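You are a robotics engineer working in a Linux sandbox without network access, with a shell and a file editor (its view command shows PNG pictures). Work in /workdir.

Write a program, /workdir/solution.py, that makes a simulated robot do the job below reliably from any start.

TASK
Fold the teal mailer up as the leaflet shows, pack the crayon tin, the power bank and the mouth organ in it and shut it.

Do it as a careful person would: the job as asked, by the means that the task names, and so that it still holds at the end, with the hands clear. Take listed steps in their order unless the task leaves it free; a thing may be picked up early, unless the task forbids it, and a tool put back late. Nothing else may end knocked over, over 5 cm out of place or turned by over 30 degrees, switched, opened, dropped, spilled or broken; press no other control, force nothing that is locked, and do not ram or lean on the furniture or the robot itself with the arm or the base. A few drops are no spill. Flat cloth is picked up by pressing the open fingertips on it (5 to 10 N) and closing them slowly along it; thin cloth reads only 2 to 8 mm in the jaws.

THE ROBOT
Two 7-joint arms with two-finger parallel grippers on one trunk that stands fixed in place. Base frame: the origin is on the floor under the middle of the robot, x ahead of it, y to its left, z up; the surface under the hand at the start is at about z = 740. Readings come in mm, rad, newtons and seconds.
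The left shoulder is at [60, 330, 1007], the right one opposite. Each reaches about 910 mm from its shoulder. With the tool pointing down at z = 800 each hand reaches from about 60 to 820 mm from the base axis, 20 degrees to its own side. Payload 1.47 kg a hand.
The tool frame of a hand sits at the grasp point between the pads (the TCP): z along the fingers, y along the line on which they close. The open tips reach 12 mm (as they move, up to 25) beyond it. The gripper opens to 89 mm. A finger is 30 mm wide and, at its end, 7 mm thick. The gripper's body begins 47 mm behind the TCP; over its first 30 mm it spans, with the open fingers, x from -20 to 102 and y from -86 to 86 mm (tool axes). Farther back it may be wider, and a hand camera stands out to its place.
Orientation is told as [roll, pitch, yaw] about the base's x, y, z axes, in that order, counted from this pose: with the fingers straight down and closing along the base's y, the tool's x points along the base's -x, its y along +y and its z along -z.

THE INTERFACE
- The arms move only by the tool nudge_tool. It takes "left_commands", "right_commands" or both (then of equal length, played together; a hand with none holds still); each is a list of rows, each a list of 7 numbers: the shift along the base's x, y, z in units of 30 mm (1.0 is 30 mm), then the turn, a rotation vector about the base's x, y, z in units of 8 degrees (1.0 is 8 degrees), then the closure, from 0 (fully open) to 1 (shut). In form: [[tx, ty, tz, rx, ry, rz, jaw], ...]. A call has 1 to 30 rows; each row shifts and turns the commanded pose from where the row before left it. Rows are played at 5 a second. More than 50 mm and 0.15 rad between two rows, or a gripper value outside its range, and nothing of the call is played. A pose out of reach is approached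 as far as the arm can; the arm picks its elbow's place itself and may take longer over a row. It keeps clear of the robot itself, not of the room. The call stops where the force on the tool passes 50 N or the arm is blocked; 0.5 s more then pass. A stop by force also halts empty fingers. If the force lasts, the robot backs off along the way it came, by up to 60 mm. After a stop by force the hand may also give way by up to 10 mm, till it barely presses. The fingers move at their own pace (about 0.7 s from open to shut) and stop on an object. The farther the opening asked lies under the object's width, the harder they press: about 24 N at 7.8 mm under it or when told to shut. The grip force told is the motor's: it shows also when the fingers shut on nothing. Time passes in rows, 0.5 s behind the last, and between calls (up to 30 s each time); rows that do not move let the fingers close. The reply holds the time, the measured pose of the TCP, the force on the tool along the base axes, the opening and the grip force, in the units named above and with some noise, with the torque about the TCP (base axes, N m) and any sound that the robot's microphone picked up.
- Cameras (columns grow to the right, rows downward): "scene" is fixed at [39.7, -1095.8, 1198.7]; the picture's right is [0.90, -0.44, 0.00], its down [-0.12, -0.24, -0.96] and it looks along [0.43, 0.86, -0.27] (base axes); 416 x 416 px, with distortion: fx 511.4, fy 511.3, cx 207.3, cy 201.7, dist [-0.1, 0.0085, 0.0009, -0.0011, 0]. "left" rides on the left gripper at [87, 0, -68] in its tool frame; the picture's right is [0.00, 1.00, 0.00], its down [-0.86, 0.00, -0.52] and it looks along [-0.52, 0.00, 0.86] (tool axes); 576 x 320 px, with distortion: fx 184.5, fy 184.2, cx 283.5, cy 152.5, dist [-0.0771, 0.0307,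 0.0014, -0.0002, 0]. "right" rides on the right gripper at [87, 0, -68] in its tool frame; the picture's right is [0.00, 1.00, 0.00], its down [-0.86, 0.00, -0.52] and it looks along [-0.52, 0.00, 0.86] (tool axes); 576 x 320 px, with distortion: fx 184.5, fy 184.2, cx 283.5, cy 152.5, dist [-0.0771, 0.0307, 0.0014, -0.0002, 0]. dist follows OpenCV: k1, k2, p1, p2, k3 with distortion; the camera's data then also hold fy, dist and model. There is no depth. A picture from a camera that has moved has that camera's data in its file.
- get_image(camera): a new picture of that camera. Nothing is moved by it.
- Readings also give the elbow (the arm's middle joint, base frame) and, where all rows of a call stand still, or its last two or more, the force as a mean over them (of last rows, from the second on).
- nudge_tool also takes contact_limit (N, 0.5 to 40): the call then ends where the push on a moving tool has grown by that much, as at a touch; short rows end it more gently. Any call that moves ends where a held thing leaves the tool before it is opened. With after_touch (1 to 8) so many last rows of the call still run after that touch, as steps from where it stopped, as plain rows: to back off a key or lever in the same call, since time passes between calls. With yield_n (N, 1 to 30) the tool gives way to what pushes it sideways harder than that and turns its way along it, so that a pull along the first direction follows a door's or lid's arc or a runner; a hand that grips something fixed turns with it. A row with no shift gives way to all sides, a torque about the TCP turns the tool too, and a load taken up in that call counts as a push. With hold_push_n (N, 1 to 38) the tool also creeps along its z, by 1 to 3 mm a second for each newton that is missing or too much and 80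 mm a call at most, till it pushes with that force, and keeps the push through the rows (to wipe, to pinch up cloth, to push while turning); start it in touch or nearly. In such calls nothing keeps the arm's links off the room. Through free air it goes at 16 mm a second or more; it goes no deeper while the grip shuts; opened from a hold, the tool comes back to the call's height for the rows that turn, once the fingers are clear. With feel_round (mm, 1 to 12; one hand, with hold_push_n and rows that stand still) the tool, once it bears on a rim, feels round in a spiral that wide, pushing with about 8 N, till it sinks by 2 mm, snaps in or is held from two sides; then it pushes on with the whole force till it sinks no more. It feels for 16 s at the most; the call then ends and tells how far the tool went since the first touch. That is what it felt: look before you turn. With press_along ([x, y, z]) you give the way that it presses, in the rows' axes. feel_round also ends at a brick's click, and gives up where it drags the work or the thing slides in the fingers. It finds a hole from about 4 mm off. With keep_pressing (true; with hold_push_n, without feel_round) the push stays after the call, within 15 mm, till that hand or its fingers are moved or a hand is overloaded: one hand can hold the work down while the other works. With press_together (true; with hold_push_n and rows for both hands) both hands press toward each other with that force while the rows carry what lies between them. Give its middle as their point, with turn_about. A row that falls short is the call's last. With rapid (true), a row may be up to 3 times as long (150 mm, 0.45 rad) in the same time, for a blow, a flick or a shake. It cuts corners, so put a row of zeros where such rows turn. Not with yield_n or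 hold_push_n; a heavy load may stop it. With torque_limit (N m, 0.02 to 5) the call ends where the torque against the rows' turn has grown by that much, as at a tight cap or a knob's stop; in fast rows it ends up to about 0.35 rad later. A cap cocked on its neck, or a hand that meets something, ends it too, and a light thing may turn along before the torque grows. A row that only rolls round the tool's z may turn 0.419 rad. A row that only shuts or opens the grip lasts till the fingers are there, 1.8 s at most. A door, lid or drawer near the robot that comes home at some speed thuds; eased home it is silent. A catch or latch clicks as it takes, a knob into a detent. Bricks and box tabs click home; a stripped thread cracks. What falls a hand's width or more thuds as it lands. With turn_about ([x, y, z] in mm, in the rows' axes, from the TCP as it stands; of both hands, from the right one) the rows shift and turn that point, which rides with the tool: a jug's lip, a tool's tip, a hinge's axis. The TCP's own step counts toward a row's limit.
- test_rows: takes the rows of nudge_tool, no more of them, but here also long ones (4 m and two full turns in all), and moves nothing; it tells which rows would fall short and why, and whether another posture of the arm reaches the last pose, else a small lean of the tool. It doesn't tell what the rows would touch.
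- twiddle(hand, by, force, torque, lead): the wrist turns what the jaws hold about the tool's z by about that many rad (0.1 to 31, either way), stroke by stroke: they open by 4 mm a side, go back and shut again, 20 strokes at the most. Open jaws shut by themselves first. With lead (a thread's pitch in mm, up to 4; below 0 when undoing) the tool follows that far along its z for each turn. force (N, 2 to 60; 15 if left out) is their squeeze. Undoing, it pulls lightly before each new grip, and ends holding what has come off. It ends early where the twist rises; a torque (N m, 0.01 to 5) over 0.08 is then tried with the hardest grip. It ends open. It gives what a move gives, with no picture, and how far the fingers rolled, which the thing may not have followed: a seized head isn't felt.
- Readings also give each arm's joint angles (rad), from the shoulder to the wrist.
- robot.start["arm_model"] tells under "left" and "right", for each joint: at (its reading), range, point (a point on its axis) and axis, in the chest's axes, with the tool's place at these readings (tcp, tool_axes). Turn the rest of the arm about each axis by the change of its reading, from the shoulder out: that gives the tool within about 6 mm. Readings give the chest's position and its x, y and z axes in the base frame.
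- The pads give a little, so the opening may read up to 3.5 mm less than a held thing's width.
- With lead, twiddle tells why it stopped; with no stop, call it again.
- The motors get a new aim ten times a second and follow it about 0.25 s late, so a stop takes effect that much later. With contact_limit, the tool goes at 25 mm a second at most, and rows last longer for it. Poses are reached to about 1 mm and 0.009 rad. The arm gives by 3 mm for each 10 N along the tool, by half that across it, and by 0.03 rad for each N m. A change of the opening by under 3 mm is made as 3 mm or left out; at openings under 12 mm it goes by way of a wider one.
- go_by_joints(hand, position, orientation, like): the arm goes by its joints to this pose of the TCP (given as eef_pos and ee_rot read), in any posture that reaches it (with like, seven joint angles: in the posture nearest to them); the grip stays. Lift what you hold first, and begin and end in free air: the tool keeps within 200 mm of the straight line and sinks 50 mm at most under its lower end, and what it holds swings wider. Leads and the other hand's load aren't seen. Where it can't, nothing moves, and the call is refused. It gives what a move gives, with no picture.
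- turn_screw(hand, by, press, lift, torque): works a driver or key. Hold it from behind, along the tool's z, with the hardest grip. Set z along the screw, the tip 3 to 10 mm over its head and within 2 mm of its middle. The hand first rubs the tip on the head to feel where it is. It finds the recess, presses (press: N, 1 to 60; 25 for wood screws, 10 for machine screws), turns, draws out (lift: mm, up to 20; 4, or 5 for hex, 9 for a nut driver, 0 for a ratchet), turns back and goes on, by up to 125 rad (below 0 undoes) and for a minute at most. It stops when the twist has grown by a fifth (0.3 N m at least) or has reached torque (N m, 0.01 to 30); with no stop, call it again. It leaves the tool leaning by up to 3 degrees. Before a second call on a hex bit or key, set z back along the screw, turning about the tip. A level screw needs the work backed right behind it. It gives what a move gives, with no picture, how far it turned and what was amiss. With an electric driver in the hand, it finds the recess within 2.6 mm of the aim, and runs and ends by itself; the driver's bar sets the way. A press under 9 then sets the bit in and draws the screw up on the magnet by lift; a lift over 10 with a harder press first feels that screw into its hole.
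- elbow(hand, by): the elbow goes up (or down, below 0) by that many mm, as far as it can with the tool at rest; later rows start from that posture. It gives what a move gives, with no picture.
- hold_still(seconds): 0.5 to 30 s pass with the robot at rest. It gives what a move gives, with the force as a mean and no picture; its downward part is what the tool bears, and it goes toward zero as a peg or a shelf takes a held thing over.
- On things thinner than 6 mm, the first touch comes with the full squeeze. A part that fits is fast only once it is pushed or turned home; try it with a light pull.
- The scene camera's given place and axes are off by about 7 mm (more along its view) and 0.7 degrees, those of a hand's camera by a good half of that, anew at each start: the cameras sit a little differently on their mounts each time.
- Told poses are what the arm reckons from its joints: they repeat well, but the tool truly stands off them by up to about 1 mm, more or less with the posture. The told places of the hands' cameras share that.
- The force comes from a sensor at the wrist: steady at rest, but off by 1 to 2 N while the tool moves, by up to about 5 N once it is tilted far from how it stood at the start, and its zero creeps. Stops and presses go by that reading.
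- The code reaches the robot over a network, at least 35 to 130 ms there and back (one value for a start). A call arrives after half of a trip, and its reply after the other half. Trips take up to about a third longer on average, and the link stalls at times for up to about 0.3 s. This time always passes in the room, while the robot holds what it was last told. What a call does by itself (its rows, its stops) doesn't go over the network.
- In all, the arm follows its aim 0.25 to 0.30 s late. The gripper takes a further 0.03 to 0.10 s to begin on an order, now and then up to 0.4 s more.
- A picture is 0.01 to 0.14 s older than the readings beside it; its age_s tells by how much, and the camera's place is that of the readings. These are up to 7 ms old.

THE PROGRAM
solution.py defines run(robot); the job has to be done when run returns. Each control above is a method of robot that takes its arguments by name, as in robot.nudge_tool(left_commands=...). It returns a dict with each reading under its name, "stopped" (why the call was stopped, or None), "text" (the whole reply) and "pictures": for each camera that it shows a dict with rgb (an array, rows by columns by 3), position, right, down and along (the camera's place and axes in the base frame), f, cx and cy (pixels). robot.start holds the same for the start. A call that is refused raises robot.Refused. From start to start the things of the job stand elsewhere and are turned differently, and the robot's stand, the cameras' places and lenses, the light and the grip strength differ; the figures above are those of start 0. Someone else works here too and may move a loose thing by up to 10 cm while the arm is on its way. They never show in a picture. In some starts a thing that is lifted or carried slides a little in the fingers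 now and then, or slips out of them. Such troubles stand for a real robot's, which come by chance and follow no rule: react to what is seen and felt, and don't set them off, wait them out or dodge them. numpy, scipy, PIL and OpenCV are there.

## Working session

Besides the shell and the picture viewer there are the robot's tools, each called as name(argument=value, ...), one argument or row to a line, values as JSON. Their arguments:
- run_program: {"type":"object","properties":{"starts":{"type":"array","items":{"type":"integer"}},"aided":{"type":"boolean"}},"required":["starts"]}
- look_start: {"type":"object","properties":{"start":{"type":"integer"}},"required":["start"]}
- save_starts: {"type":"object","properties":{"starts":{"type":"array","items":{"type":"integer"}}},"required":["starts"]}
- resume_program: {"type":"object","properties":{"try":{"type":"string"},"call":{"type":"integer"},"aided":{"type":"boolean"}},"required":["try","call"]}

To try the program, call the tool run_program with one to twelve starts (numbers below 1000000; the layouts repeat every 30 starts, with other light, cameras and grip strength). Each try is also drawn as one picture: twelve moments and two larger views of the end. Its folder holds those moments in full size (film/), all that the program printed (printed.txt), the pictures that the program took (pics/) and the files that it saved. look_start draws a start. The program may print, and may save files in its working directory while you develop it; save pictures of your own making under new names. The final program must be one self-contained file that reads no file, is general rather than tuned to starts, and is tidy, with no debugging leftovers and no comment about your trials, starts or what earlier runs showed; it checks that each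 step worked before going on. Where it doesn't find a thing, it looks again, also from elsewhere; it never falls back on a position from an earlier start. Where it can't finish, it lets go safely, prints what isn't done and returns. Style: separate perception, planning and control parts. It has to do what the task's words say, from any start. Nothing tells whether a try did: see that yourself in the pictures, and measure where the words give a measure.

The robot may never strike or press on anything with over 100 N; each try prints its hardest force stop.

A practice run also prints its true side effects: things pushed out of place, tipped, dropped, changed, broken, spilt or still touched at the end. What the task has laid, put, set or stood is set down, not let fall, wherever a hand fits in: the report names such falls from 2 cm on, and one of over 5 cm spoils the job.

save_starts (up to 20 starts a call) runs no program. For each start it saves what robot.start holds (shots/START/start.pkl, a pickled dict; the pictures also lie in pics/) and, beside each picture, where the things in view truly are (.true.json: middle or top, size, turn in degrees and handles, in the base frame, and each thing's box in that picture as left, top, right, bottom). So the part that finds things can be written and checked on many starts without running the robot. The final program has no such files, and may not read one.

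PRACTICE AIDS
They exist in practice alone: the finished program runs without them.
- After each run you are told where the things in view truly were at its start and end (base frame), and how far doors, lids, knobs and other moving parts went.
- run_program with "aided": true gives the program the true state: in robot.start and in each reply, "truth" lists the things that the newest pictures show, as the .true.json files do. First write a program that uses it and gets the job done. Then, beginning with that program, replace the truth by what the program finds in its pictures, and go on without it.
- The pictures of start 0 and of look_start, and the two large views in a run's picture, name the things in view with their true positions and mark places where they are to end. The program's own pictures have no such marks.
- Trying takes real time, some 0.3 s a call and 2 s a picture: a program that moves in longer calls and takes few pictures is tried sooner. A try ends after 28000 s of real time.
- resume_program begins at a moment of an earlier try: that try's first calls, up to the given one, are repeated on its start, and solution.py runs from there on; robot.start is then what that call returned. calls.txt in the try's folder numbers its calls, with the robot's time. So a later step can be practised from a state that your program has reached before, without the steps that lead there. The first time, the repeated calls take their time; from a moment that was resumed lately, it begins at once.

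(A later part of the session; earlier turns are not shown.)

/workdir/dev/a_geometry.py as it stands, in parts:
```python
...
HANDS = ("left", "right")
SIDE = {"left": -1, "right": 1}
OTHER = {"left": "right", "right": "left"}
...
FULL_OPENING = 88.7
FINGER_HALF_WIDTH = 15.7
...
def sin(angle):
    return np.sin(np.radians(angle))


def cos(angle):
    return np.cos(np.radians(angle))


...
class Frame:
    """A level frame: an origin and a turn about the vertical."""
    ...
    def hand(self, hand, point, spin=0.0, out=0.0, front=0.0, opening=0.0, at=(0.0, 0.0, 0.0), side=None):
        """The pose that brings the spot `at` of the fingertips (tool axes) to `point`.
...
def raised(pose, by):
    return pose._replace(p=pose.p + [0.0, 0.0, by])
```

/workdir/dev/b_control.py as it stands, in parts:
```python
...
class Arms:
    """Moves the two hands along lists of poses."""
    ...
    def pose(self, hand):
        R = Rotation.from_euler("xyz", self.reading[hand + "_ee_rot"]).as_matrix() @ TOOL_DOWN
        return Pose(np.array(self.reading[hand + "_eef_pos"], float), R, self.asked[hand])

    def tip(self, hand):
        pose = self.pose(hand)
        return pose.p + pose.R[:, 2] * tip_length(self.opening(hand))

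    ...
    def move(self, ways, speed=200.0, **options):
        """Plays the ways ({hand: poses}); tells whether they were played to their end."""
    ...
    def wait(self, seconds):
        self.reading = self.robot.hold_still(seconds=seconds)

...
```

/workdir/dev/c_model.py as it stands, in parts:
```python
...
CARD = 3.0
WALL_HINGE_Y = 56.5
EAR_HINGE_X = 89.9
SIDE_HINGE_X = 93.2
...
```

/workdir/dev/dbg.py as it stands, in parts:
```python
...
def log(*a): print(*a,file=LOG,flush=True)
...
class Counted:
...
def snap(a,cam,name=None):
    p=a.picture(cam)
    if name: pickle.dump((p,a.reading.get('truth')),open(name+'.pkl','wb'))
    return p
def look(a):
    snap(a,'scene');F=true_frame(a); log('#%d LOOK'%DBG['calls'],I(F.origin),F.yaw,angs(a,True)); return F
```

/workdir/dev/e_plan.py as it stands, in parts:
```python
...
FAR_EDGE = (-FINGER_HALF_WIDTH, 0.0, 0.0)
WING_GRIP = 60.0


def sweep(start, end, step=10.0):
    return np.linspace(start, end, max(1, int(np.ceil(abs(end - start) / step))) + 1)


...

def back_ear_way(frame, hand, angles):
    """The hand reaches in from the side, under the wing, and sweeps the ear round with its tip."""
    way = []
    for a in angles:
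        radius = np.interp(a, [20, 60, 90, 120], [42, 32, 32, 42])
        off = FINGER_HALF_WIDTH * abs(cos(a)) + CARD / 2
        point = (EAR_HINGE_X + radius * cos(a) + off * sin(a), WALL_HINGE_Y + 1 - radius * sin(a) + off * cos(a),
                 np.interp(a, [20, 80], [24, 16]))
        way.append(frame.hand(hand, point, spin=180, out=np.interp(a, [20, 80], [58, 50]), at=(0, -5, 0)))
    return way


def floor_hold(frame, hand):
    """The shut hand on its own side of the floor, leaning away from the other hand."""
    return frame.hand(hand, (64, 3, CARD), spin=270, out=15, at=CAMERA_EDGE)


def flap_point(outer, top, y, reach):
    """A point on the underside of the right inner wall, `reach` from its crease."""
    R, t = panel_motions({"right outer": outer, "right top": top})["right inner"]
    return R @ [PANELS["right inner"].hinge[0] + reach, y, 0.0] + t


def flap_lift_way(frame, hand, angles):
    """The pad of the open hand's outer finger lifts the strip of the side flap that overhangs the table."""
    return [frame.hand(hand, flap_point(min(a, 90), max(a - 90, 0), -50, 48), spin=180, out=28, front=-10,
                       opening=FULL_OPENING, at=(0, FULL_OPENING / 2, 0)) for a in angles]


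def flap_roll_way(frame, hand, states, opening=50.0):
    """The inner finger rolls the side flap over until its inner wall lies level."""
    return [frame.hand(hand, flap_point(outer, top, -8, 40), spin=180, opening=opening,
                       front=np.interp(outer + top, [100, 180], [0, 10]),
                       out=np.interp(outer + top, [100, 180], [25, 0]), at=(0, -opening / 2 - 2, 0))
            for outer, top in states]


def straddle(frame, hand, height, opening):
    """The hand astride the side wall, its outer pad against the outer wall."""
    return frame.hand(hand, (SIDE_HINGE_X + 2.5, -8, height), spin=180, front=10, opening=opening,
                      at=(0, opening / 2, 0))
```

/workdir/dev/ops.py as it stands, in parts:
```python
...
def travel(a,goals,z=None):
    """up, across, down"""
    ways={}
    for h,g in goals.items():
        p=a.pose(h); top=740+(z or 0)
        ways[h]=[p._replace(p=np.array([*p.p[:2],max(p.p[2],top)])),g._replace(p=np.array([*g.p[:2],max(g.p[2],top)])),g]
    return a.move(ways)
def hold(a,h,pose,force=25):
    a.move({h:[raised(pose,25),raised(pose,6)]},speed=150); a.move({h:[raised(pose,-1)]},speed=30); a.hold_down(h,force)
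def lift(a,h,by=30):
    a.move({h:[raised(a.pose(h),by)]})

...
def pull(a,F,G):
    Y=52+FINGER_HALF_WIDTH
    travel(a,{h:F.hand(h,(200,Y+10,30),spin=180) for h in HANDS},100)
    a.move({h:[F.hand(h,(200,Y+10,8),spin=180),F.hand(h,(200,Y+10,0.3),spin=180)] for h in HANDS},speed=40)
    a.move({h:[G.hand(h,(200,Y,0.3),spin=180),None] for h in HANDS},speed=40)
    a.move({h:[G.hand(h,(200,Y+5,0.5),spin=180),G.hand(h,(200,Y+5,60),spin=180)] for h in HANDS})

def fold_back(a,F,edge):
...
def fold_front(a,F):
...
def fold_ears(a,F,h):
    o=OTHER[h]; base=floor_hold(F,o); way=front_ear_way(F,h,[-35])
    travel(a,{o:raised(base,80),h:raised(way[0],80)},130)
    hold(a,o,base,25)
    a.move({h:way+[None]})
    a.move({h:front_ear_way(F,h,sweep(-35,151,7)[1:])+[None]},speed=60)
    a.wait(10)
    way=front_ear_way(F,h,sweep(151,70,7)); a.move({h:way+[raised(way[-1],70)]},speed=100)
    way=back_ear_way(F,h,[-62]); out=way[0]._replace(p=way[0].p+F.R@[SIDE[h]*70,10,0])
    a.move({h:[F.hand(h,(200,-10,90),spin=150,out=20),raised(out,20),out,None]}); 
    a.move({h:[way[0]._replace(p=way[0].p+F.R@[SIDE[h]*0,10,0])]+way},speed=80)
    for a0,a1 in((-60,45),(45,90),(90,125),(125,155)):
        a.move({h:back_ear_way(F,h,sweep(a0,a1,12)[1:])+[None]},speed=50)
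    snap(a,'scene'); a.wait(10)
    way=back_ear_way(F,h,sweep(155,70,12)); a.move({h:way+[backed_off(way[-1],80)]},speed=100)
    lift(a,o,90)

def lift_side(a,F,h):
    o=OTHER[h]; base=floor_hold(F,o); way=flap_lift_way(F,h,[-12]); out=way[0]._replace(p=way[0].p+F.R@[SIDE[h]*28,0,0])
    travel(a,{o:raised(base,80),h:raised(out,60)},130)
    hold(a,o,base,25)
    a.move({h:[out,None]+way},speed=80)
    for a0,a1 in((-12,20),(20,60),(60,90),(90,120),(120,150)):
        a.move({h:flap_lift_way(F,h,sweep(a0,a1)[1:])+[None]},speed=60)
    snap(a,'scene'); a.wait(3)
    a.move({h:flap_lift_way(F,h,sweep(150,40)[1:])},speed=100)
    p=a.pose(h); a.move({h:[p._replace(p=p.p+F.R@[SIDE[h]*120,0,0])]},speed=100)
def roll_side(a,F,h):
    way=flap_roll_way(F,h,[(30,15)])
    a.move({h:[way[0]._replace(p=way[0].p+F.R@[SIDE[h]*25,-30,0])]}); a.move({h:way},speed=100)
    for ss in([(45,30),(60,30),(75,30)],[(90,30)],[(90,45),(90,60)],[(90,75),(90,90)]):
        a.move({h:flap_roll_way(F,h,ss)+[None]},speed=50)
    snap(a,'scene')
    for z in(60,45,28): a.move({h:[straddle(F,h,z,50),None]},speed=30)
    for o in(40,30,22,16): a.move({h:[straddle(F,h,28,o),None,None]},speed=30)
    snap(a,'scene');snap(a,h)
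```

```bash
cd /workdir; python3 - <<'E'
s=open('dev/e_plan.py').read()
a=s.index('def back_ear_way'); b=s.index('def floor_hold')
s=s[:a]+'''def behind_back_ear(frame, hand, x, y):
    return frame.hand(hand, (x, y, 22), spin=180, out=58)


def back_ear_way(frame, hand, angles):
    """The hand reaches in from the side, under the wing, and sweeps the ear round with its tip."""
    way = []
    for a in angles:
        radius = np.interp(a, [90, 120], [32, 42])
        off = FINGER_HALF_WIDTH * abs(cos(a)) + CARD / 2
        point = (EAR_HINGE_X + radius * cos(a) + off * sin(a), WALL_HINGE_Y + 1 - radius * sin(a) + off * cos(a), 16)
        way.append(frame.hand(hand, point, spin=180, out=50, at=(0, -5, 0)))
    return way


'''+s[b:]
open('dev/e_plan.py','w').write(s)
s=open('dev/ops.py').read()
a=s.index("    way=back_ear_way(F,h,[-62])"); b=s.index("    snap(a,'scene'); a.wait(10)\n    way=back_ear_way")
s=s[:a]+'''    B=lambda x,y:behind_back_ear(F,h,x,y)
    a.move({h:[F.hand(h,(200,-10,90),spin=150,out=20),raised(B(185,118),20),B(170,118),B(124,118),None]})
    a.move({h:[B(126,70)]+back_ear_way(F,h,sweep(45,90,12))+[None]},speed=50)
    a.move({h:back_ear_way(F,h,sweep(90,160,12)[1:])+[None]},speed=50)
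'''+s[b:]
s=s.replace("sweep(155,70,12)","sweep(160,70,12)").replace("[-35])","[-42])").replace("sweep(-35,151,7)","sweep(-42,151,7)")
open('dev/ops.py','w').write(s)
E
cat > dev/x4.py <<'E'
def run(robot):
    a=Arms(Counted(robot,6)); edge=281
    F=look(a); fold_back(a,F,edge-F.origin[0])
    F=look(a); fold_front(a,F)
    F=look(a); fold_ears(a,F,'right')
    F=look(a); fold_ears(a,F,'left')
    F=look(a)
    a.move({h:[raised(a.pose(h),60)] for h in HANDS})
    pull(a,F,Frame(edge+24,F.origin[1],740,-90))
    F=look(a); lift_side(a,F,'right'); look(a)
E
./mk dev/ops.py dev/x4.py
```

```text
(no output)
```

resume_program(
  try="020_start14",
  call=6,
  aided=true,
)

```text
start 14: the program ran to its end; ended at 281 s after 96 calls; force stops 0; side effects: lost mailer is still touched; picture: runs/025_start14/film.png
truly, at the start (base frame, mm): teal mailer middle [439.0, 1.0, 741.0], turned -110.0 degrees; crayon tin middle [649.0, -248.0, 748.0], turned -6.0 degrees; teal mailer inside top [443.0, 0.0, 743.0], turned -110.0 degrees; power bank middle [496.0, -311.0, 748.0], turned 132.0 degrees; mouth organ middle [455.0, 364.0, 749.0], turned 91.0 degrees; teal mailer left outer wall middle [483.0, 119.0, 741.0], turned to -0.0 degrees (shut 90.0, open 0.0); teal mailer left front ear middle [397.0, 139.0, 741.0], turned to -0.0 degrees (shut 90.0, open 0.0); teal mailer left wall top middle [495.0, 153.0, 741.0], turned to 0.0 degrees (shut 90.0, open 0.0); teal mailer left inner wall middle [507.0, 186.0, 741.0], turned to 0.0 degrees (shut 90.0, open 0.0); teal mailer left back ear middle [561.0, 79.0, 741.0], turned to 0.0 degrees (shut 90.0, open 0.0); teal mailer front wall middle [356.0, 32.0, 741.0], turned to 0.0 degrees (shut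 90.0, open 0.0); teal mailer back wall middle [523.0, -30.0, 741.0], turned to -0.0 degrees (shut 90.0, open 0.0); teal mailer left lid wing middle [641.0, 39.0, 741.0], turned to 0.0 degrees (shut 90.0, open 0.0); teal mailer right wall top middle [383.0, -151.0, 741.0], turned to 0.0 degrees (shut 90.0, open 0.0); teal mailer right inner wall middle [371.0, -184.0, 741.0], turned to 0.0 degrees (shut 90.0, open 0.0); teal mailer right back ear middle [481.0, -137.0, 741.0], turned to 0.0 degrees (shut 90.0, open 0.0)
truly, at the end (base frame, mm): teal mailer middle [305.0, -3.0, 741.0], turned -90.0 degrees; crayon tin middle [649.0, -248.0, 748.0], turned -6.0 degrees; teal mailer inside top [309.0, -3.0, 743.0], turned -90.0 degrees; power bank middle [496.0, -311.0, 748.0], turned 132.0 degrees; mouth organ middle [455.0, 364.0, 749.0], turned 91.0 degrees; teal mailer left back ear middle [340.0, 85.0, 776.0], turned to 94.8 degrees (shut 90.0, open 0.0); teal mailer left front ear middle [270.0, 88.0, 775.0], turned to 88.9 degrees (shut 90.0, open 0.0); teal mailer left outer wall middle [304.0, 123.0, 742.0], turned to 0.0 degrees (shut 90.0, open 0.0); teal mailer back wall middle [365.0, -3.0, 774.0], turned to 82.8 degrees (shut 90.0, open 0.0); teal mailer front wall middle [245.0, -3.0, 774.0], turned to 84.5 degrees (shut 90.0, open 0.0); teal mailer left wall top middle [304.0, 159.0, 742.0], turned to -0.0 degrees (shut 90.0, open 0.0); teal mailer right inner wall middle [305.0, -155.0, 824.0], turned to 0.8 degrees (shut 90.0, open 0.0); teal mailer left lid wing middle [410.0, 103.0, 843.0], turned to 0.0 degrees (shut 90.0, open 0.0); teal mailer lid middle [410.0, -3.0, 843.0], turned to -40.6 degrees (shut 90.0, open 0.0); teal mailer left inner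 wall middle [304.0, 194.0, 742.0], turned to 0.0 degrees (shut 90.0, open 0.0); teal mailer right back ear middle [340.0, -91.0, 776.0], turned to 94.1 degrees (shut 90.0, open 0.0)
truly, parts that move: teal mailer left outer wall turns from 90 (shut) to 0 (open) degrees: -0 at the start, -0 to 1.4 on the way, 0 at the end; teal mailer left front ear turns from 90 (shut) to 0 (open) degrees: -0 at the start, -44.9 to 149.5 on the way, 88.9 at the end; teal mailer left wall top turns from 90 (shut) to 0 (open) degrees: 0 at the start, 0 to 0 on the way, -0 at the end; teal mailer left inner wall turns from 90 (shut) to 0 (open) degrees: 0 at the start, 0 to 0 on the way, 0 at the end; teal mailer left back ear turns from 90 (shut) to 0 (open) degrees: 0 at the start, -74.4 to 159.4 on the way, 94.8 at the end; teal mailer front wall turns from 90 (shut) to 0 (open) degrees: 0 at the start, -7.2 to 151 on the way, 84.5 at the end; teal mailer back wall turns from 90 (shut) to 0 (open) degrees: -0 at the start, -1.4 to 159.9 on the way, 82.8 at the end; teal mailer left lid wing turns from 90 (shut) to 0 (open) degrees: 0 at the start, 0 to 0 on the way, 0 at the end
```

```bash
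cd /workdir; ./lg | grep -v 'hold:[0-9]' | cut -c1-200
```

```text
#7 LOOK 367,-5,740 -90.0 
#8 21s fold_back:439 l(-49,-123,13) r(169,171,82) F(2,-1,-1) o60 M(0,0,2)y0 t0 
#9 24s fold_back:440 l(-51,-124,-9) F(1,0,3) M(0,-7,31)y0 t20 fW=-4
#10 25s fold_back:441 l(-51,-124,-9) F(1,0,3) r(95,171,74) F(1,0,-2) o60 
#11 26s fold_back:442 l(-51,-124,-8) F(0,-1,5) r(92,171,74) o3 M(1,-5,26)y0 t15 fW=-7 Lid=2 RWg=6
#12 28s fold_back:444 l(-57,-26,27) M(0,-4,24)y-1 t14 fW=-1 LfE=2 RWg=4
#13 30s fold_back:445 l(-57,-27,10) F(0,0,8) r(93,163,68) F(3,1,-1) o3 M(1,-6,8)y-1 t7 bW=12 fW=7 Lid=11 RWg=6
#15 33s fold_back:hold l(-57,-27,8) F(-1,0,27) M(1,-5,4)y0 t3 bW=22 fW=3 Lid=5
#16 37s fold_back:449 r(95,80,125) F(5,3,-4) o3 M(2,-8,2)y-2 t0 bW=77 fW=1 Lid=-7 RWg=4
#17 40s fold_back:449 r(91,20,112) F(11,-6,14) o3 M(1,-7,1)y-1 t0 bW=130 Lid=-53
#18 41s fold_back:449 r(90,10,100) F(10,-11,23) o4 M(0,-5,1)y0 t0 bW=144 LbE=-19 Lid=-66 RbE=-19
#19 42s fold_back:449 r(90,7,94) F(7,-12,24) o5 bW=150 LbE=-38 Lid=-73 RbE=-38
#20 43s fold_back:449 r(88,4,85) F(2,-12,16) o4 M(-1,-3,1)y1 t0 bW=159 LbE=-71 Lid=-78 RbE=-71 RWg=7
#22 64s fold_back:wait M(-1,-2,1)y2 t0 LbE=-74 RbE=-74
#23 67s fold_back:452 r(86,91,118) F(-9,-2,12) o3 bW=90 LbE=-42 Lid=-34 RbE=-42
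#24 69s set_openin:169 r(86,90,118) F(2,-1,-1) o30 Lid=-37 RWg=1
#25 71s fold_back:454 r(175,89,114) F(1,-1,-1) o30 
#26 72s lift:416 l(-58,-28,40) 
#27 LOOK 365,-4,740 -88.0 bW=90 LbE=-42 Lid=-38 RbE=-42
#29 80s fold_front:460 l(-58,20,42) r(63,-142,31) M(0,0,1)y0 t0 
#34 86s hold:hold l(-57,21,2) F(-1,-1,29) M(1,1,1)y0 t0 
#35 88s fold_front:462 r(62,-123,-20) F(1,-4,1) J-28,-32,98,164,-61,-1,-46 
#36 93s fold_front:464 r(62,-34,39) F(0,-2,1) M(1,2,1)y0 t0 fW=133
#37 95s fold_front:464 r(61,-30,32) F(1,-6,8) fW=142 LfE=-14 RfE=-14
#38 96s fold_front:464 r(61,-26,28) F(3,-7,14) fW=148 LfE=-30 RfE=-30
#40 116s fold_front:wait M(1,2,1)y1 t0 fW=151 LfE=-45 RfE=-45
#41 120s fold_front:466 r(63,-93,99) fW=90 LfE=-24 RfE=-24
#42 121s lift:416 l(-58,20,92) 
#43 LOOK 367,-5,740 -87.0 bW=90 fW=90 LbE=-42 LfE=-24 Lid=-38 RbE=-42 RfE=-24
#45 130s travel:412 l(-49,5,88) r(105,-92,87) M(0,0,1)y0 t0 
#50 136s hold:hold l(-48,3,6) F(1,0,25) M(0,0,1)y-1 t0 
#51 138s fold_ears:473 r(104,-94,7) 
#52 144s fold_ears:474 r(67,-25,7) M(-1,0,1)y-1 t0 fW=84 RfE=149
#53 155s fold_ears:wait 
#54 159s fold_ears:476 r(118,-30,77) RfE=89
#55 163s fold_ears:478 r(124,118,21) 
#56 166s fold_ears:479 r(95,25,13) F(2,-1,-1) RbE=88
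#57 168s fold_ears:480 r(59,28,13) bW=83 RbE=159
#59 179s fold_ears:wait 
#60 182s fold_ears:482 r(172,30,64) RbE=94
#61 183s lift:416 l(-49,3,99) 
#62 LOOK 367,-4,740 -88.0 bW=83 fW=83 LbE=-42 LfE=-24 Lid=-38 RbE=94 RfE=89
#63 188s travel:412 r(48,3,86) l(-104,-94,87) M(0,0,1)y0 t0 
#67 192s hold:hold r(49,4,6) F(-1,-1,23) 
#68 194s fold_ears:473 l(-104,-93,9) F(-1,0,5) 
#69 200s fold_ears:474 l(-69,-26,5) fW=85 LfE=150
#70 211s fold_ears:wait 
#71 215s fold_ears:476 l(-118,-31,77) LfE=89
#72 219s fold_ears:478 l(-123,118,22) 
#73 222s fold_ears:479 l(-96,25,12) bW=88 LbE=88
#74 224s fold_ears:480 l(-59,28,12) bW=84 LbE=159
#76 234s fold_ears:wait 
#77 238s fold_ears:482 l(-172,30,64) LbE=95
#78 239s lift:416 r(50,4,99) M(0,-1,1)y0 t0 
#79 LOOK 366,-4,740 -88.0 bW=84 fW=85 LbE=95 LfE=89 Lid=-39 RbE=94 RfE=89
#80 240s run:511 l(-172,31,123) r(50,4,159) M(0,0,1)y0 t0 
#81 244s travel:412 l(-201,78,30) r(199,77,29) 
#82 245s pull:430 l(-200,78,0) r(200,77,1) 
#83 248s pull:431 l(-200,13,0) r(200,0,0) M(-2,-62,1)y-2 t0 
#84 250s pull:432 l(-199,19,60) r(200,5,60) 
#85 LOOK 304,-4,740 -90.0 bW=84 fW=85 LbE=95 LfE=89 Lid=-39 RbE=94 RfE=89
#86 254s travel:412 l(-50,2,87) r(200,-46,55) o89 M(0,0,1)y0 t0 Lid=-40
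#91 260s hold:hold l(-49,2,6) F(0,0,24) 
#92 262s lift_side:489 r(175,-48,-5) F(10,-1,-0) o89 M(-1,0,1)y0 t0 
#93 264s lift_side:491 r(164,-45,63) o89 RiW=8 RoW=17 RWt=9
#94 267s lift_side:491 r(115,-46,125) o89 RoW=52
#95 269s lift_side:491 r(55,-46,142) o89 RiW=6 RoW=83 RWt=7
#96 270s lift_side:491 r(28,-46,135) F(2,0,1) o89 RfE=95 RiW=13 RoW=91 RWt=15
#97 271s lift_side:491 r(8,-46,116) F(2,0,1) o89 RWt=48
#99 275s lift_side:wait 
#100 279s lift_side:493 r(147,-47,97) o89 M(-1,1,1)y0 t0 RfE=89 RiW=1 RoW=50 RWt=25
#101 281s lift_side:494 r(266,-47,97) o89 
#102 LOOK 305,-3,740 -90.0 bW=83 fW=84 LbE=95 LfE=89 Lid=-41 RbE=94 RfE=89 RoW=50 RWt=25
```

```bash
cd /workdir
cat > dev/x4.py <<'E'
def rollpose(F,h,outer,top,reach,op,out,front):
    return F.hand(h,flap_point(outer,top,-8,reach),spin=180,opening=op,front=front,out=out,at=(0,-op/2-4,0))
def strad(F,h,z,op,x=97): return F.hand(h,(x,-8,z),spin=180,front=10,opening=op,at=(0,op/2,0))
def run(robot):
    a=Arms(Counted(robot,101)); F=look(a); h='right'; a.asked['left']=0; op=36
    way=[rollpose(F,h,35,15,40,op,25,-5)]
    a.move({h:[way[0]._replace(p=way[0].p+F.R@[SIDE[h]*25,0,10])]+way},speed=100)
    for ss in([(50,25,40,25,-5),(70,25,40,25,0),(90,25,38,25,0),(90,45,34,22,3),(90,65,31,15,6)],[(90,80,29,8,8),(90,90,29,3,10)]):
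        a.move({h:[rollpose(F,h,s[0],s[1],s[2],op,s[3],s[4]) for s in ss]+[None]},speed=50)
    for z in(60,50,40,26): a.move({h:[strad(F,h,z,op),None]},speed=20)
    for o in(28,21,14): a.move({h:[strad(F,h,26,o,95.5),None,None]},speed=30)
    a.move({h:[strad(F,h,26,10,94.7)._replace(opening=0),None,None]},speed=30)
    log(a.reading['text'][-400:])
    snap(a,h)
    a.move({h:[a.pose(h)._replace(opening=40),None,None]}); a.move({h:[raised(a.pose(h),70)]},speed=60); snap(a,h)
E
./mk dev/ops.py dev/x4.py
```

```text
(no output)
```

resume_program(
  try="025_start14",
  call=101,
  aided=true,
)

```text
start 14: the program ran to its end; ended at 302 s after 16 calls; force stops 0; side effects: lost mailer is still touched; picture: runs/026_start14/film.png
truly, at the start (base frame, mm): teal mailer middle [439.0, 1.0, 741.0], turned -110.0 degrees; crayon tin middle [649.0, -248.0, 748.0], turned -6.0 degrees; teal mailer inside top [443.0, 0.0, 743.0], turned -110.0 degrees; power bank middle [496.0, -311.0, 748.0], turned 132.0 degrees; mouth organ middle [455.0, 364.0, 749.0], turned 91.0 degrees; teal mailer left outer wall middle [483.0, 119.0, 741.0], turned to -0.0 degrees (shut 90.0, open 0.0); teal mailer left front ear middle [397.0, 139.0, 741.0], turned to -0.0 degrees (shut 90.0, open 0.0); teal mailer left wall top middle [495.0, 153.0, 741.0], turned to 0.0 degrees (shut 90.0, open 0.0); teal mailer left inner wall middle [507.0, 186.0, 741.0], turned to 0.0 degrees (shut 90.0, open 0.0); teal mailer left back ear middle [561.0, 79.0, 741.0], turned to 0.0 degrees (shut 90.0, open 0.0); teal mailer front wall middle [356.0, 32.0, 741.0], turned to 0.0 degrees (shut 90.0, open 0.0); teal mailer back wall middle [523.0, -30.0, 741.0], turned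 to -0.0 degrees (shut 90.0, open 0.0); teal mailer left lid wing middle [641.0, 39.0, 741.0], turned to 0.0 degrees (shut 90.0, open 0.0); teal mailer right wall top middle [383.0, -151.0, 741.0], turned to 0.0 degrees (shut 90.0, open 0.0); teal mailer right inner wall middle [371.0, -184.0, 741.0], turned to 0.0 degrees (shut 90.0, open 0.0); teal mailer right back ear middle [481.0, -137.0, 741.0], turned to 0.0 degrees (shut 90.0, open 0.0)
truly, at the end (base frame, mm): teal mailer middle [305.0, -3.0, 741.0], turned -90.0 degrees; crayon tin middle [649.0, -248.0, 748.0], turned -6.0 degrees; teal mailer inside top [309.0, -3.0, 743.0], turned -90.0 degrees; power bank middle [496.0, -311.0, 748.0], turned 132.0 degrees; mouth organ middle [455.0, 364.0, 749.0], turned 91.0 degrees; teal mailer left back ear middle [339.0, 85.0, 775.0], turned to 94.8 degrees (shut 90.0, open 0.0); teal mailer left front ear middle [270.0, 87.0, 775.0], turned to 88.9 degrees (shut 90.0, open 0.0); teal mailer right wall top middle [305.0, -93.0, 807.0], turned to 75.4 degrees (shut 90.0, open 0.0); teal mailer left outer wall middle [305.0, 123.0, 742.0], turned to 0.1 degrees (shut 90.0, open 0.0); teal mailer back wall middle [364.0, -3.0, 774.0], turned to 84.5 degrees (shut 90.0, open 0.0); teal mailer front wall middle [245.0, -3.0, 774.0], turned to 84.6 degrees (shut 90.0, open 0.0); teal mailer right inner wall middle [305.0, -90.0, 776.0], turned to 103.8 degrees (shut 90.0, open 0.0); teal mailer right outer wall middle [305.0, -97.0, 774.0], turned to 89.7 degrees (shut 90.0, open 0.0); teal mailer right front ear middle [271.0, -93.0, 775.0], turned to 89.5 degrees (shut 90.0, open 0.0); teal mailer right back ear middle [340.0, -93.0, 775.0], turned to 89.5 degrees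 (shut 90.0, open 0.0); teal mailer left wall top middle [304.0, 159.0, 742.0], turned to -0.0 degrees (shut 90.0, open 0.0)
truly, parts that move: teal mailer left outer wall turns from 90 (shut) to 0 (open) degrees: -0 at the start, -0 to 1.4 on the way, 0.1 at the end; teal mailer left front ear turns from 90 (shut) to 0 (open) degrees: -0 at the start, -44.9 to 149.5 on the way, 88.9 at the end; teal mailer left wall top turns from 90 (shut) to 0 (open) degrees: 0 at the start, 0 to 0 on the way, -0 at the end; teal mailer left inner wall turns from 90 (shut) to 0 (open) degrees: 0 at the start, 0 to 0 on the way, 0 at the end; teal mailer left back ear turns from 90 (shut) to 0 (open) degrees: 0 at the start, -74.4 to 159.4 on the way, 94.8 at the end; teal mailer front wall turns from 90 (shut) to 0 (open) degrees: 0 at the start, -7.2 to 151 on the way, 84.6 at the end; teal mailer back wall turns from 90 (shut) to 0 (open) degrees: -0 at the start, -1.4 to 159.9 on the way, 84.5 at the end; teal mailer left lid wing turns from 90 (shut) to 0 (open) degrees: 0 at the start, 0 to 0 on the way, 0 at the end
```

```bash
cd /workdir; ./lg | grep -v 'hold:[0-9]' | cut -c1-200
```

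```text
#102 LOOK 305,-3,740 -90.0 bW=83 fW=84 LbE=95 LfE=89 Lid=-41 RbE=94
#103 282s run:510 r(198,-8,64) o36 M(0,0,1)y0 t0 RfE=89 RoW=46 RWt=24
#104 286s run:512 r(81,-7,79) F(0,0,2) o36 RiW=10 RoW=90 RWt=57
#105 288s run:512 r(79,-8,67) F(0,-1,3) o36 RiW=13 RWt=85
#106 289s run:513 r(79,-8,61) F(0,0,4) o36 RiW=22 RWt=88
#107 290s run:513 r(79,-7,50) F(0,0,3) o36 RiW=40
#108 292s run:513 r(80,-8,40) F(-1,1,3) o36 RiW=50 RWt=90
#109 293s run:513 r(78,-9,25) F(-1,1,2) o36 RbE=90 RiW=58 RoW=89
#110 294s run:514 r(82,-8,25) o26 bW=84 RiW=66 RWt=92
#111 296s run:514 r(85,-8,27) o21 RiW=84 RWt=82 STOP stopped in row 3 (right hand): the held thing left the tool; the comma
#112 297s run:514 r(87,-8,27) F(-2,0,3) o17 RiW=92 RWt=78
#113 298s run:515 r(90,-8,27) F(-2,0,5) o9 RiW=110 RWt=70
ight_mean force: [-0.6, 1.27, 6.49]
right_moment: [0.12, 0.08, 0.05]
right_opening: 9.2
right_finger_force: 16.3
right_joint angles: [-0.298, -0.356, 1.306, 2.81, 0.536, 0.386, 0.511]
right_elbow: [-10.1, -255.0, 1286.9]
right joints allow a turn about the tool's z of: [2.967, -4.189]
chest position: [-0.2, -0.1, 1006.8]
chest axes: [[1.0, 0.0, 0.0003], [0.0, 1.0, -0.0001], [-0.0003, 0.0001, 1.0]]
#115 300s run:518 r(90,-8,28) o40 RiW=104 RWt=75
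#116 302s run:518 r(91,-8,96) o40 
```

```bash
cd /workdir
cat > /tmp/last.py <<'E'
import cv2,glob,sys
import numpy as np
d=sorted(glob.glob('/workdir/runs/*'))[-1]
fs=sorted(glob.glob(d+'/pics/*.png')); ims=[]
for i in sys.argv[1:]:
    a=cv2.imread(fs[int(i)]); print(fs[int(i)]); s=1.6 if a.shape[1]>500 else 512/416; ims.append(cv2.resize(a,None,fx=s,fy=s,interpolation=cv2.INTER_CUBIC)[:512])
cv2.imwrite('/workdir/z.png',np.hstack(ims))
E
cp /tmp/last.py dev/last.py; python3 dev/last.py -1
```

```text
/workdir/runs/026_start14/pics/147_right.png
```

View /workdir/z.png

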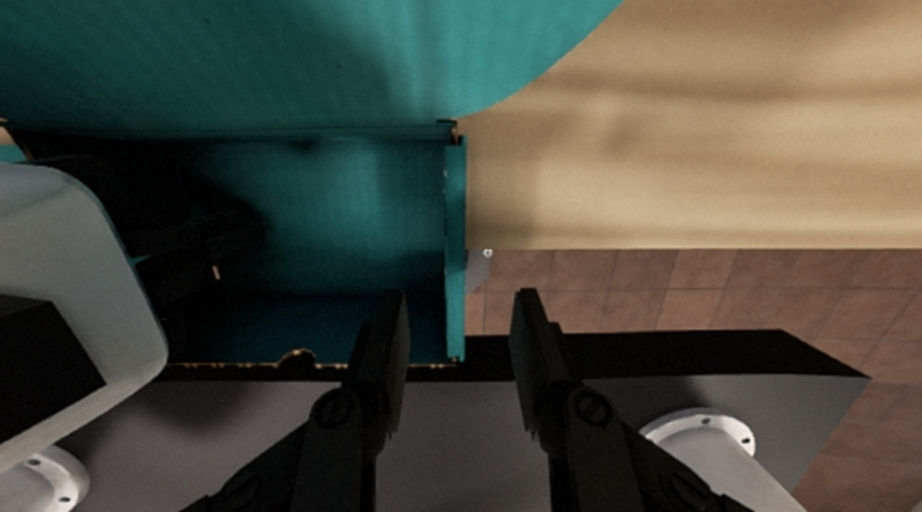

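```bash
cd /workdir; python3 - <<'E'
s=open('dev/e_plan.py').read()
s=s.replace('return frame.hand(hand, (64, 3, CARD), spin=270','return frame.hand(hand, (56, 3, CARD), spin=270')
a=s.index('def flap_lift_way')
s=s[:a]+'''def flap_lift_way(frame, hand, angles):
    """The pad of the open hand's outer finger lifts the strip of the side flap that overhangs the table."""
    return [frame.hand(hand, flap_point(min(a, 90), max(a - 90, 0), -50, np.interp(a, [-12, 20], [55, 48])),
                       spin=180, out=28, front=-10, opening=FULL_OPENING, at=(0, FULL_OPENING / 2, 0))
            for a in angles]


def flap_roll_way(frame, hand):
    """The inner finger rolls the raised side flap over until its inner wall lies level."""
    stations = [(30, 10, 40, 25, -5), (50, 20, 40, 25, -5), (70, 25, 40, 25, 0), (90, 25, 38, 25, 0),
                (90, 45, 34, 22, 3), (90, 65, 31, 15, 6), (90, 80, 29, 8, 8), (90, 90, 29, 3, 10)]
    return [frame.hand(hand, flap_point(outer, top, -8, reach), spin=180, out=out, front=front,
                       opening=ROLL_OPENING, at=(0, -ROLL_OPENING / 2 - 4, 0))
            for outer, top, reach, out, front in stations]


def straddle(frame, hand, height, opening, gap):
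    """The hand astride the side wall, its outer pad `gap` from the outer wall."""
    return frame.hand(hand, (SIDE_HINGE_X + CARD / 2 + gap, -8, height), spin=180, front=10, opening=opening,
                      at=(0, opening / 2, 0))
'''
s=s.replace('WING_GRIP = 60.0','WING_GRIP = 60.0\nROLL_OPENING = 36.0')
open('dev/e_plan.py','w').write(s)
s=open('dev/ops.py').read()
a=s.index('def lift_side')
s=s[:a]+'''def lift_side(a,F,h):
    o=OTHER[h]; base=floor_hold(F,o); way=flap_lift_way(F,h,[-12]); out=way[0]._replace(p=way[0].p+F.R@[SIDE[h]*22,0,0])
    travel(a,{o:raised(base,80),h:raised(out,60)},150)
    hold(a,o,base,25)
    a.move({h:[out,None]+way},speed=80)
    a.move({h:flap_lift_way(F,h,sweep(-12,20)[1:])+[None]},speed=60)
    a.move({h:flap_lift_way(F,h,sweep(20,128)[1:])+[None]},speed=70)
    a.wait(3)
    way=flap_lift_way(F,h,sweep(128,40)[1:]); p=way[-1]
    a.move({h:way+[p._replace(p=p.p+F.R@[SIDE[h]*110,0,0])]},speed=120)
def roll_side(a,F,h):
    way=flap_roll_way(F,h)
    a.move({h:[way[0]._replace(p=way[0].p+F.R@[SIDE[h]*25,0,10])]+way[:1]},speed=100)
    a.move({h:way[1:]+[None]},speed=50)
    a.move({h:[straddle(F,h,60,36,2.3),straddle(F,h,22,36,2.3),None]},speed=25)
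    for o in(24,13): a.move({h:[straddle(F,h,22,o,0.5),None,None]},speed=30); log(a.reading['text'][:0])
    a.move({h:[straddle(F,h,22,13,0.5),None,None]},speed=30)
    a.move({h:[straddle(F,h,22,10,0)._replace(opening=8),None,None]},speed=30); log([k for k in a.reading])
    a.move({h:[a.pose(h)._replace(opening=40),None,None]}); a.move({h:[raised(a.pose(h),70)]},speed=60)
def press_top(a,F,h):
    P=F.hand(h,(87,-2,70),spin=180,front=5)
    a.move({h:[raised(P,25),None,None,raised(P,6)]},speed=100)
    for z in(-1,-4,-8,-12): a.move({h:[raised(P,z),None,None]},speed=20)
    a.wait(8); a.move({h:[raised(P,40)]},speed=60)
'''
open('dev/ops.py','w').write(s)
E
cat > dev/x4.py <<'E'
def run(robot):
    a=Arms(Counted(robot,116)); F=look(a); a.asked['left']=0; a.slack['left']=np.array([-8,0,-14.])
    press_top(a,F,'right')
    lift(a,'left',100); F=look(a)
    lift_side(a,F,'left'); roll_side(a,F,'left'); lift(a,'right',100); F=look(a)
    # push back
    Y=-58-FINGER_HALF_WIDTH-4
    G=Frame(430,0,740,-90)
    travel(a,{h:F.hand(h,(70,Y-12,100),spin=180,out=15) for h in HANDS},150)
    F=look(a)
E
./mk dev/ops.py dev/x4.py
```

```text
(no output)
```

resume_program(
  try="026_start14",
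  call=116,
  aided=true,
)

```text
start 14: the program ran to its end; ended at 370 s after 33 calls; force stops 1, the hardest at 59 N; side effects: none; picture: runs/027_start14/film.png
truly, at the start (base frame, mm): teal mailer middle [439.0, 1.0, 741.0], turned -110.0 degrees; crayon tin middle [649.0, -248.0, 748.0], turned -6.0 degrees; teal mailer inside top [443.0, 0.0, 743.0], turned -110.0 degrees; power bank middle [496.0, -311.0, 748.0], turned 132.0 degrees; mouth organ middle [455.0, 364.0, 749.0], turned 91.0 degrees; teal mailer left outer wall middle [483.0, 119.0, 741.0], turned to -0.0 degrees (shut 90.0, open 0.0); teal mailer left front ear middle [397.0, 139.0, 741.0], turned to -0.0 degrees (shut 90.0, open 0.0); teal mailer left wall top middle [495.0, 153.0, 741.0], turned to 0.0 degrees (shut 90.0, open 0.0); teal mailer left inner wall middle [507.0, 186.0, 741.0], turned to 0.0 degrees (shut 90.0, open 0.0); teal mailer left back ear middle [561.0, 79.0, 741.0], turned to 0.0 degrees (shut 90.0, open 0.0); teal mailer front wall middle [356.0, 32.0, 741.0], turned to 0.0 degrees (shut 90.0, open 0.0); teal mailer back wall middle [523.0, -30.0, 741.0], turned to -0.0 degrees (shut 90.0, open 0.0); teal mailer left lid wing middle [641.0, 39.0, 741.0], turned to 0.0 degrees (shut 90.0, open 0.0); teal mailer right wall top middle [383.0, -151.0, 741.0], turned to 0.0 degrees (shut 90.0, open 0.0); teal mailer right inner wall middle [371.0, -184.0, 741.0], turned to 0.0 degrees (shut 90.0, open 0.0); teal mailer right back ear middle [481.0, -137.0, 741.0], turned to 0.0 degrees (shut 90.0, open 0.0)
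truly, at the end (base frame, mm): teal mailer middle [305.0, -3.0, 741.0], turned -90.0 degrees; crayon tin middle [649.0, -248.0, 748.0], turned -6.0 degrees; teal mailer inside top [309.0, -3.0, 743.0], turned -90.0 degrees; power bank middle [496.0, -311.0, 748.0], turned 132.0 degrees; teal mailer left wall top middle [305.0, 87.0, 807.0], turned to 78.1 degrees (shut 90.0, open 0.0); teal mailer left front ear middle [272.0, 87.0, 774.0], turned to 89.5 degrees (shut 90.0, open 0.0); teal mailer right wall top middle [305.0, -94.0, 806.0], turned to 93.0 degrees (shut 90.0, open 0.0); teal mailer right front ear middle [273.0, -94.0, 774.0], turned to 89.5 degrees (shut 90.0, open 0.0); teal mailer front wall middle [247.0, -4.0, 774.0], turned to 87.7 degrees (shut 90.0, open 0.0); teal mailer left inner wall middle [305.0, 83.0, 776.0], turned to 101.1 degrees (shut 90.0, open 0.0); teal mailer right inner wall middle [305.0, -90.0, 774.0], turned to 86.4 degrees (shut 90.0, open 0.0); teal mailer left outer wall middle [305.0, 90.0, 774.0], turned to 89.7 degrees (shut 90.0, open 0.0); teal mailer right outer wall middle [305.0, -97.0, 774.0], turned to 89.6 degrees (shut 90.0, open 0.0); teal mailer left back ear middle [337.0, 87.0, 774.0], turned to 89.5 degrees (shut 90.0, open 0.0); teal mailer right back ear middle [338.0, -93.0, 774.0], turned to 89.5 degrees (shut 90.0, open 0.0); teal mailer back wall middle [363.0, -3.0, 774.0], turned to 87.6 degrees (shut 90.0, open 0.0)
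truly, parts that move: teal mailer left outer wall turns from 90 (shut) to 0 (open) degrees: -0 at the start, -0 to 90.4 on the way, 89.7 at the end; teal mailer left front ear turns from 90 (shut) to 0 (open) degrees: -0 at the start, -0 to 90.1 on the way, 89.5 at the end; teal mailer left wall top turns from 90 (shut) to 0 (open) degrees: 0 at the start, 0 to 78.1 on the way, 78.1 at the end; teal mailer left inner wall turns from 90 (shut) to 0 (open) degrees: 0 at the start, 0 to 107.6 on the way, 101.1 at the end; teal mailer left back ear turns from 90 (shut) to 0 (open) degrees: 0 at the start, 0 to 94.8 on the way, 89.5 at the end; teal mailer front wall turns from 90 (shut) to 0 (open) degrees: 0 at the start, 0 to 88.2 on the way, 87.7 at the end; teal mailer back wall turns from 90 (shut) to 0 (open) degrees: -0 at the start, -0 to 88.1 on the way, 87.6 at the end; teal mailer left lid wing turns from 90 (shut) to 0 (open) degrees: 0 at the start, 0 to 0 on the way, 0 at the end
```

```bash
cd /workdir; ./lg | grep -v 'hold:[0-9]' | cut -c1-300
```

```text
#117 LOOK 305,-3,740 -90.0 bW=84 fW=85 LbE=95 LfE=89 RbE=90 RfE=90 RiW=104 RoW=90 RWt=75
#118 304s press_top:509 r(87,-2,76) M(0,0,1)y0 t0 
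#119 305s press_top:510 r(87,-2,70) F(1,0,3) bW=88 fW=88 RiW=99 RWt=80 SOUND heard: click, click
#120 306s press_top:510 r(86,-2,69) F(2,0,10) 
#121 308s press_top:510 r(86,-2,68) F(5,-5,26) RiW=86 RWt=94
#122 309s press_top:510 r(85,-1,69) F(0,-1,6) M(0,1,1)y0 t0 Lid=-41 STOP stopped in row 4 (right hand): the force on the tool passed its limit 
#123 318s press_top:wait 
#124 319s press_top:511 r(88,-2,109) 
#125 320s lift:419 l(-49,9,120) 
#126 LOOK 306,-3,740 -90.0 bW=88 fW=88 LbE=95 LfE=89 Lid=-41 RbE=90 RfE=90 RiW=86 RoW=90 RWt=93
#127 324s travel:415 r(41,4,87) l(-199,-45,54) o89 M(0,0,1)y0 t0 
#131 329s hold:hold r(40,3,7) F(1,-1,25) 
#132 331s lift_side:492 l(-178,-46,-6) o89 
#133 334s lift_side:493 l(-168,-46,62) o89 LiW=8 LoW=16
#134 338s lift_side:494 l(-21,-46,131) F(-1,1,2) o89 LiW=14 LoW=90
#135 342s lift_side:wait 
#136 345s lift_side:497 l(-256,-47,98) o89 LiW=1
#137 347s roll_side:500 l(-206,-8,53) o36 LoW=49
#138 352s roll_side:501 l(-80,-8,68) F(0,-1,3) o36 LiW=11 LoW=89
#139 354s roll_side:502 l(-79,-8,22) F(1,0,2) o36 LbE=93 LiW=53
#140 356s roll_side:503 l(-84,-8,21) F(-2,2,2) o21 LbE=89 LiW=79 STOP stopped in row 3 (left hand): the held thing left the tool; the comman

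#141 358s roll_side:503 l(-87,-8,23) F(2,-1,3) o16 LiW=97

#142 360s roll_side:504 l(-87,-8,23) F(4,-3,6) o15 LiW=100
#143 361s roll_side:505 l(-90,-8,23) F(1,-5,11) o10 LiW=108
['stopped', 'text', 'clock', 'left_eef_pos', 'left_ee_rot', 'left_ft_force', 'left_mean force', 'left_moment', 'left_opening', 'left_finger_force', 'left_joint angles', 'left_elbow', 'right_eef_pos', 'right_ee_rot', 'right_ft_force', 'right_mean force', 'right_still pressing with', 'right_moment', '
#144 363s roll_side:506 l(-90,-9,24) o40 LiW=102
#145 365s roll_side:506 l(-93,-8,91) o40 
#146 366s lift:419 r(42,3,114) M(0,-1,1)y0 t0 
#147 LOOK 305,-3,740 -90.0 bW=88 fW=88 LbE=90 LfE=90 LiW=101 LoW=90 Lid=-41 RbE=90 RfE=90 RiW=86 RoW=90 RWt=93
#148 370s travel:415 l(-70,-91,100) r(70,-90,100) M(0,0,1)y0 t0 
#149 LOOK 305,-3,740 -90.0 bW=88 fW=88 LbE=90 LfE=90 LiW=101 LoW=90 LWt=78 Lid=-41 RbE=90 RfE=90 RiW=86 RoW=90 RWt=93
```

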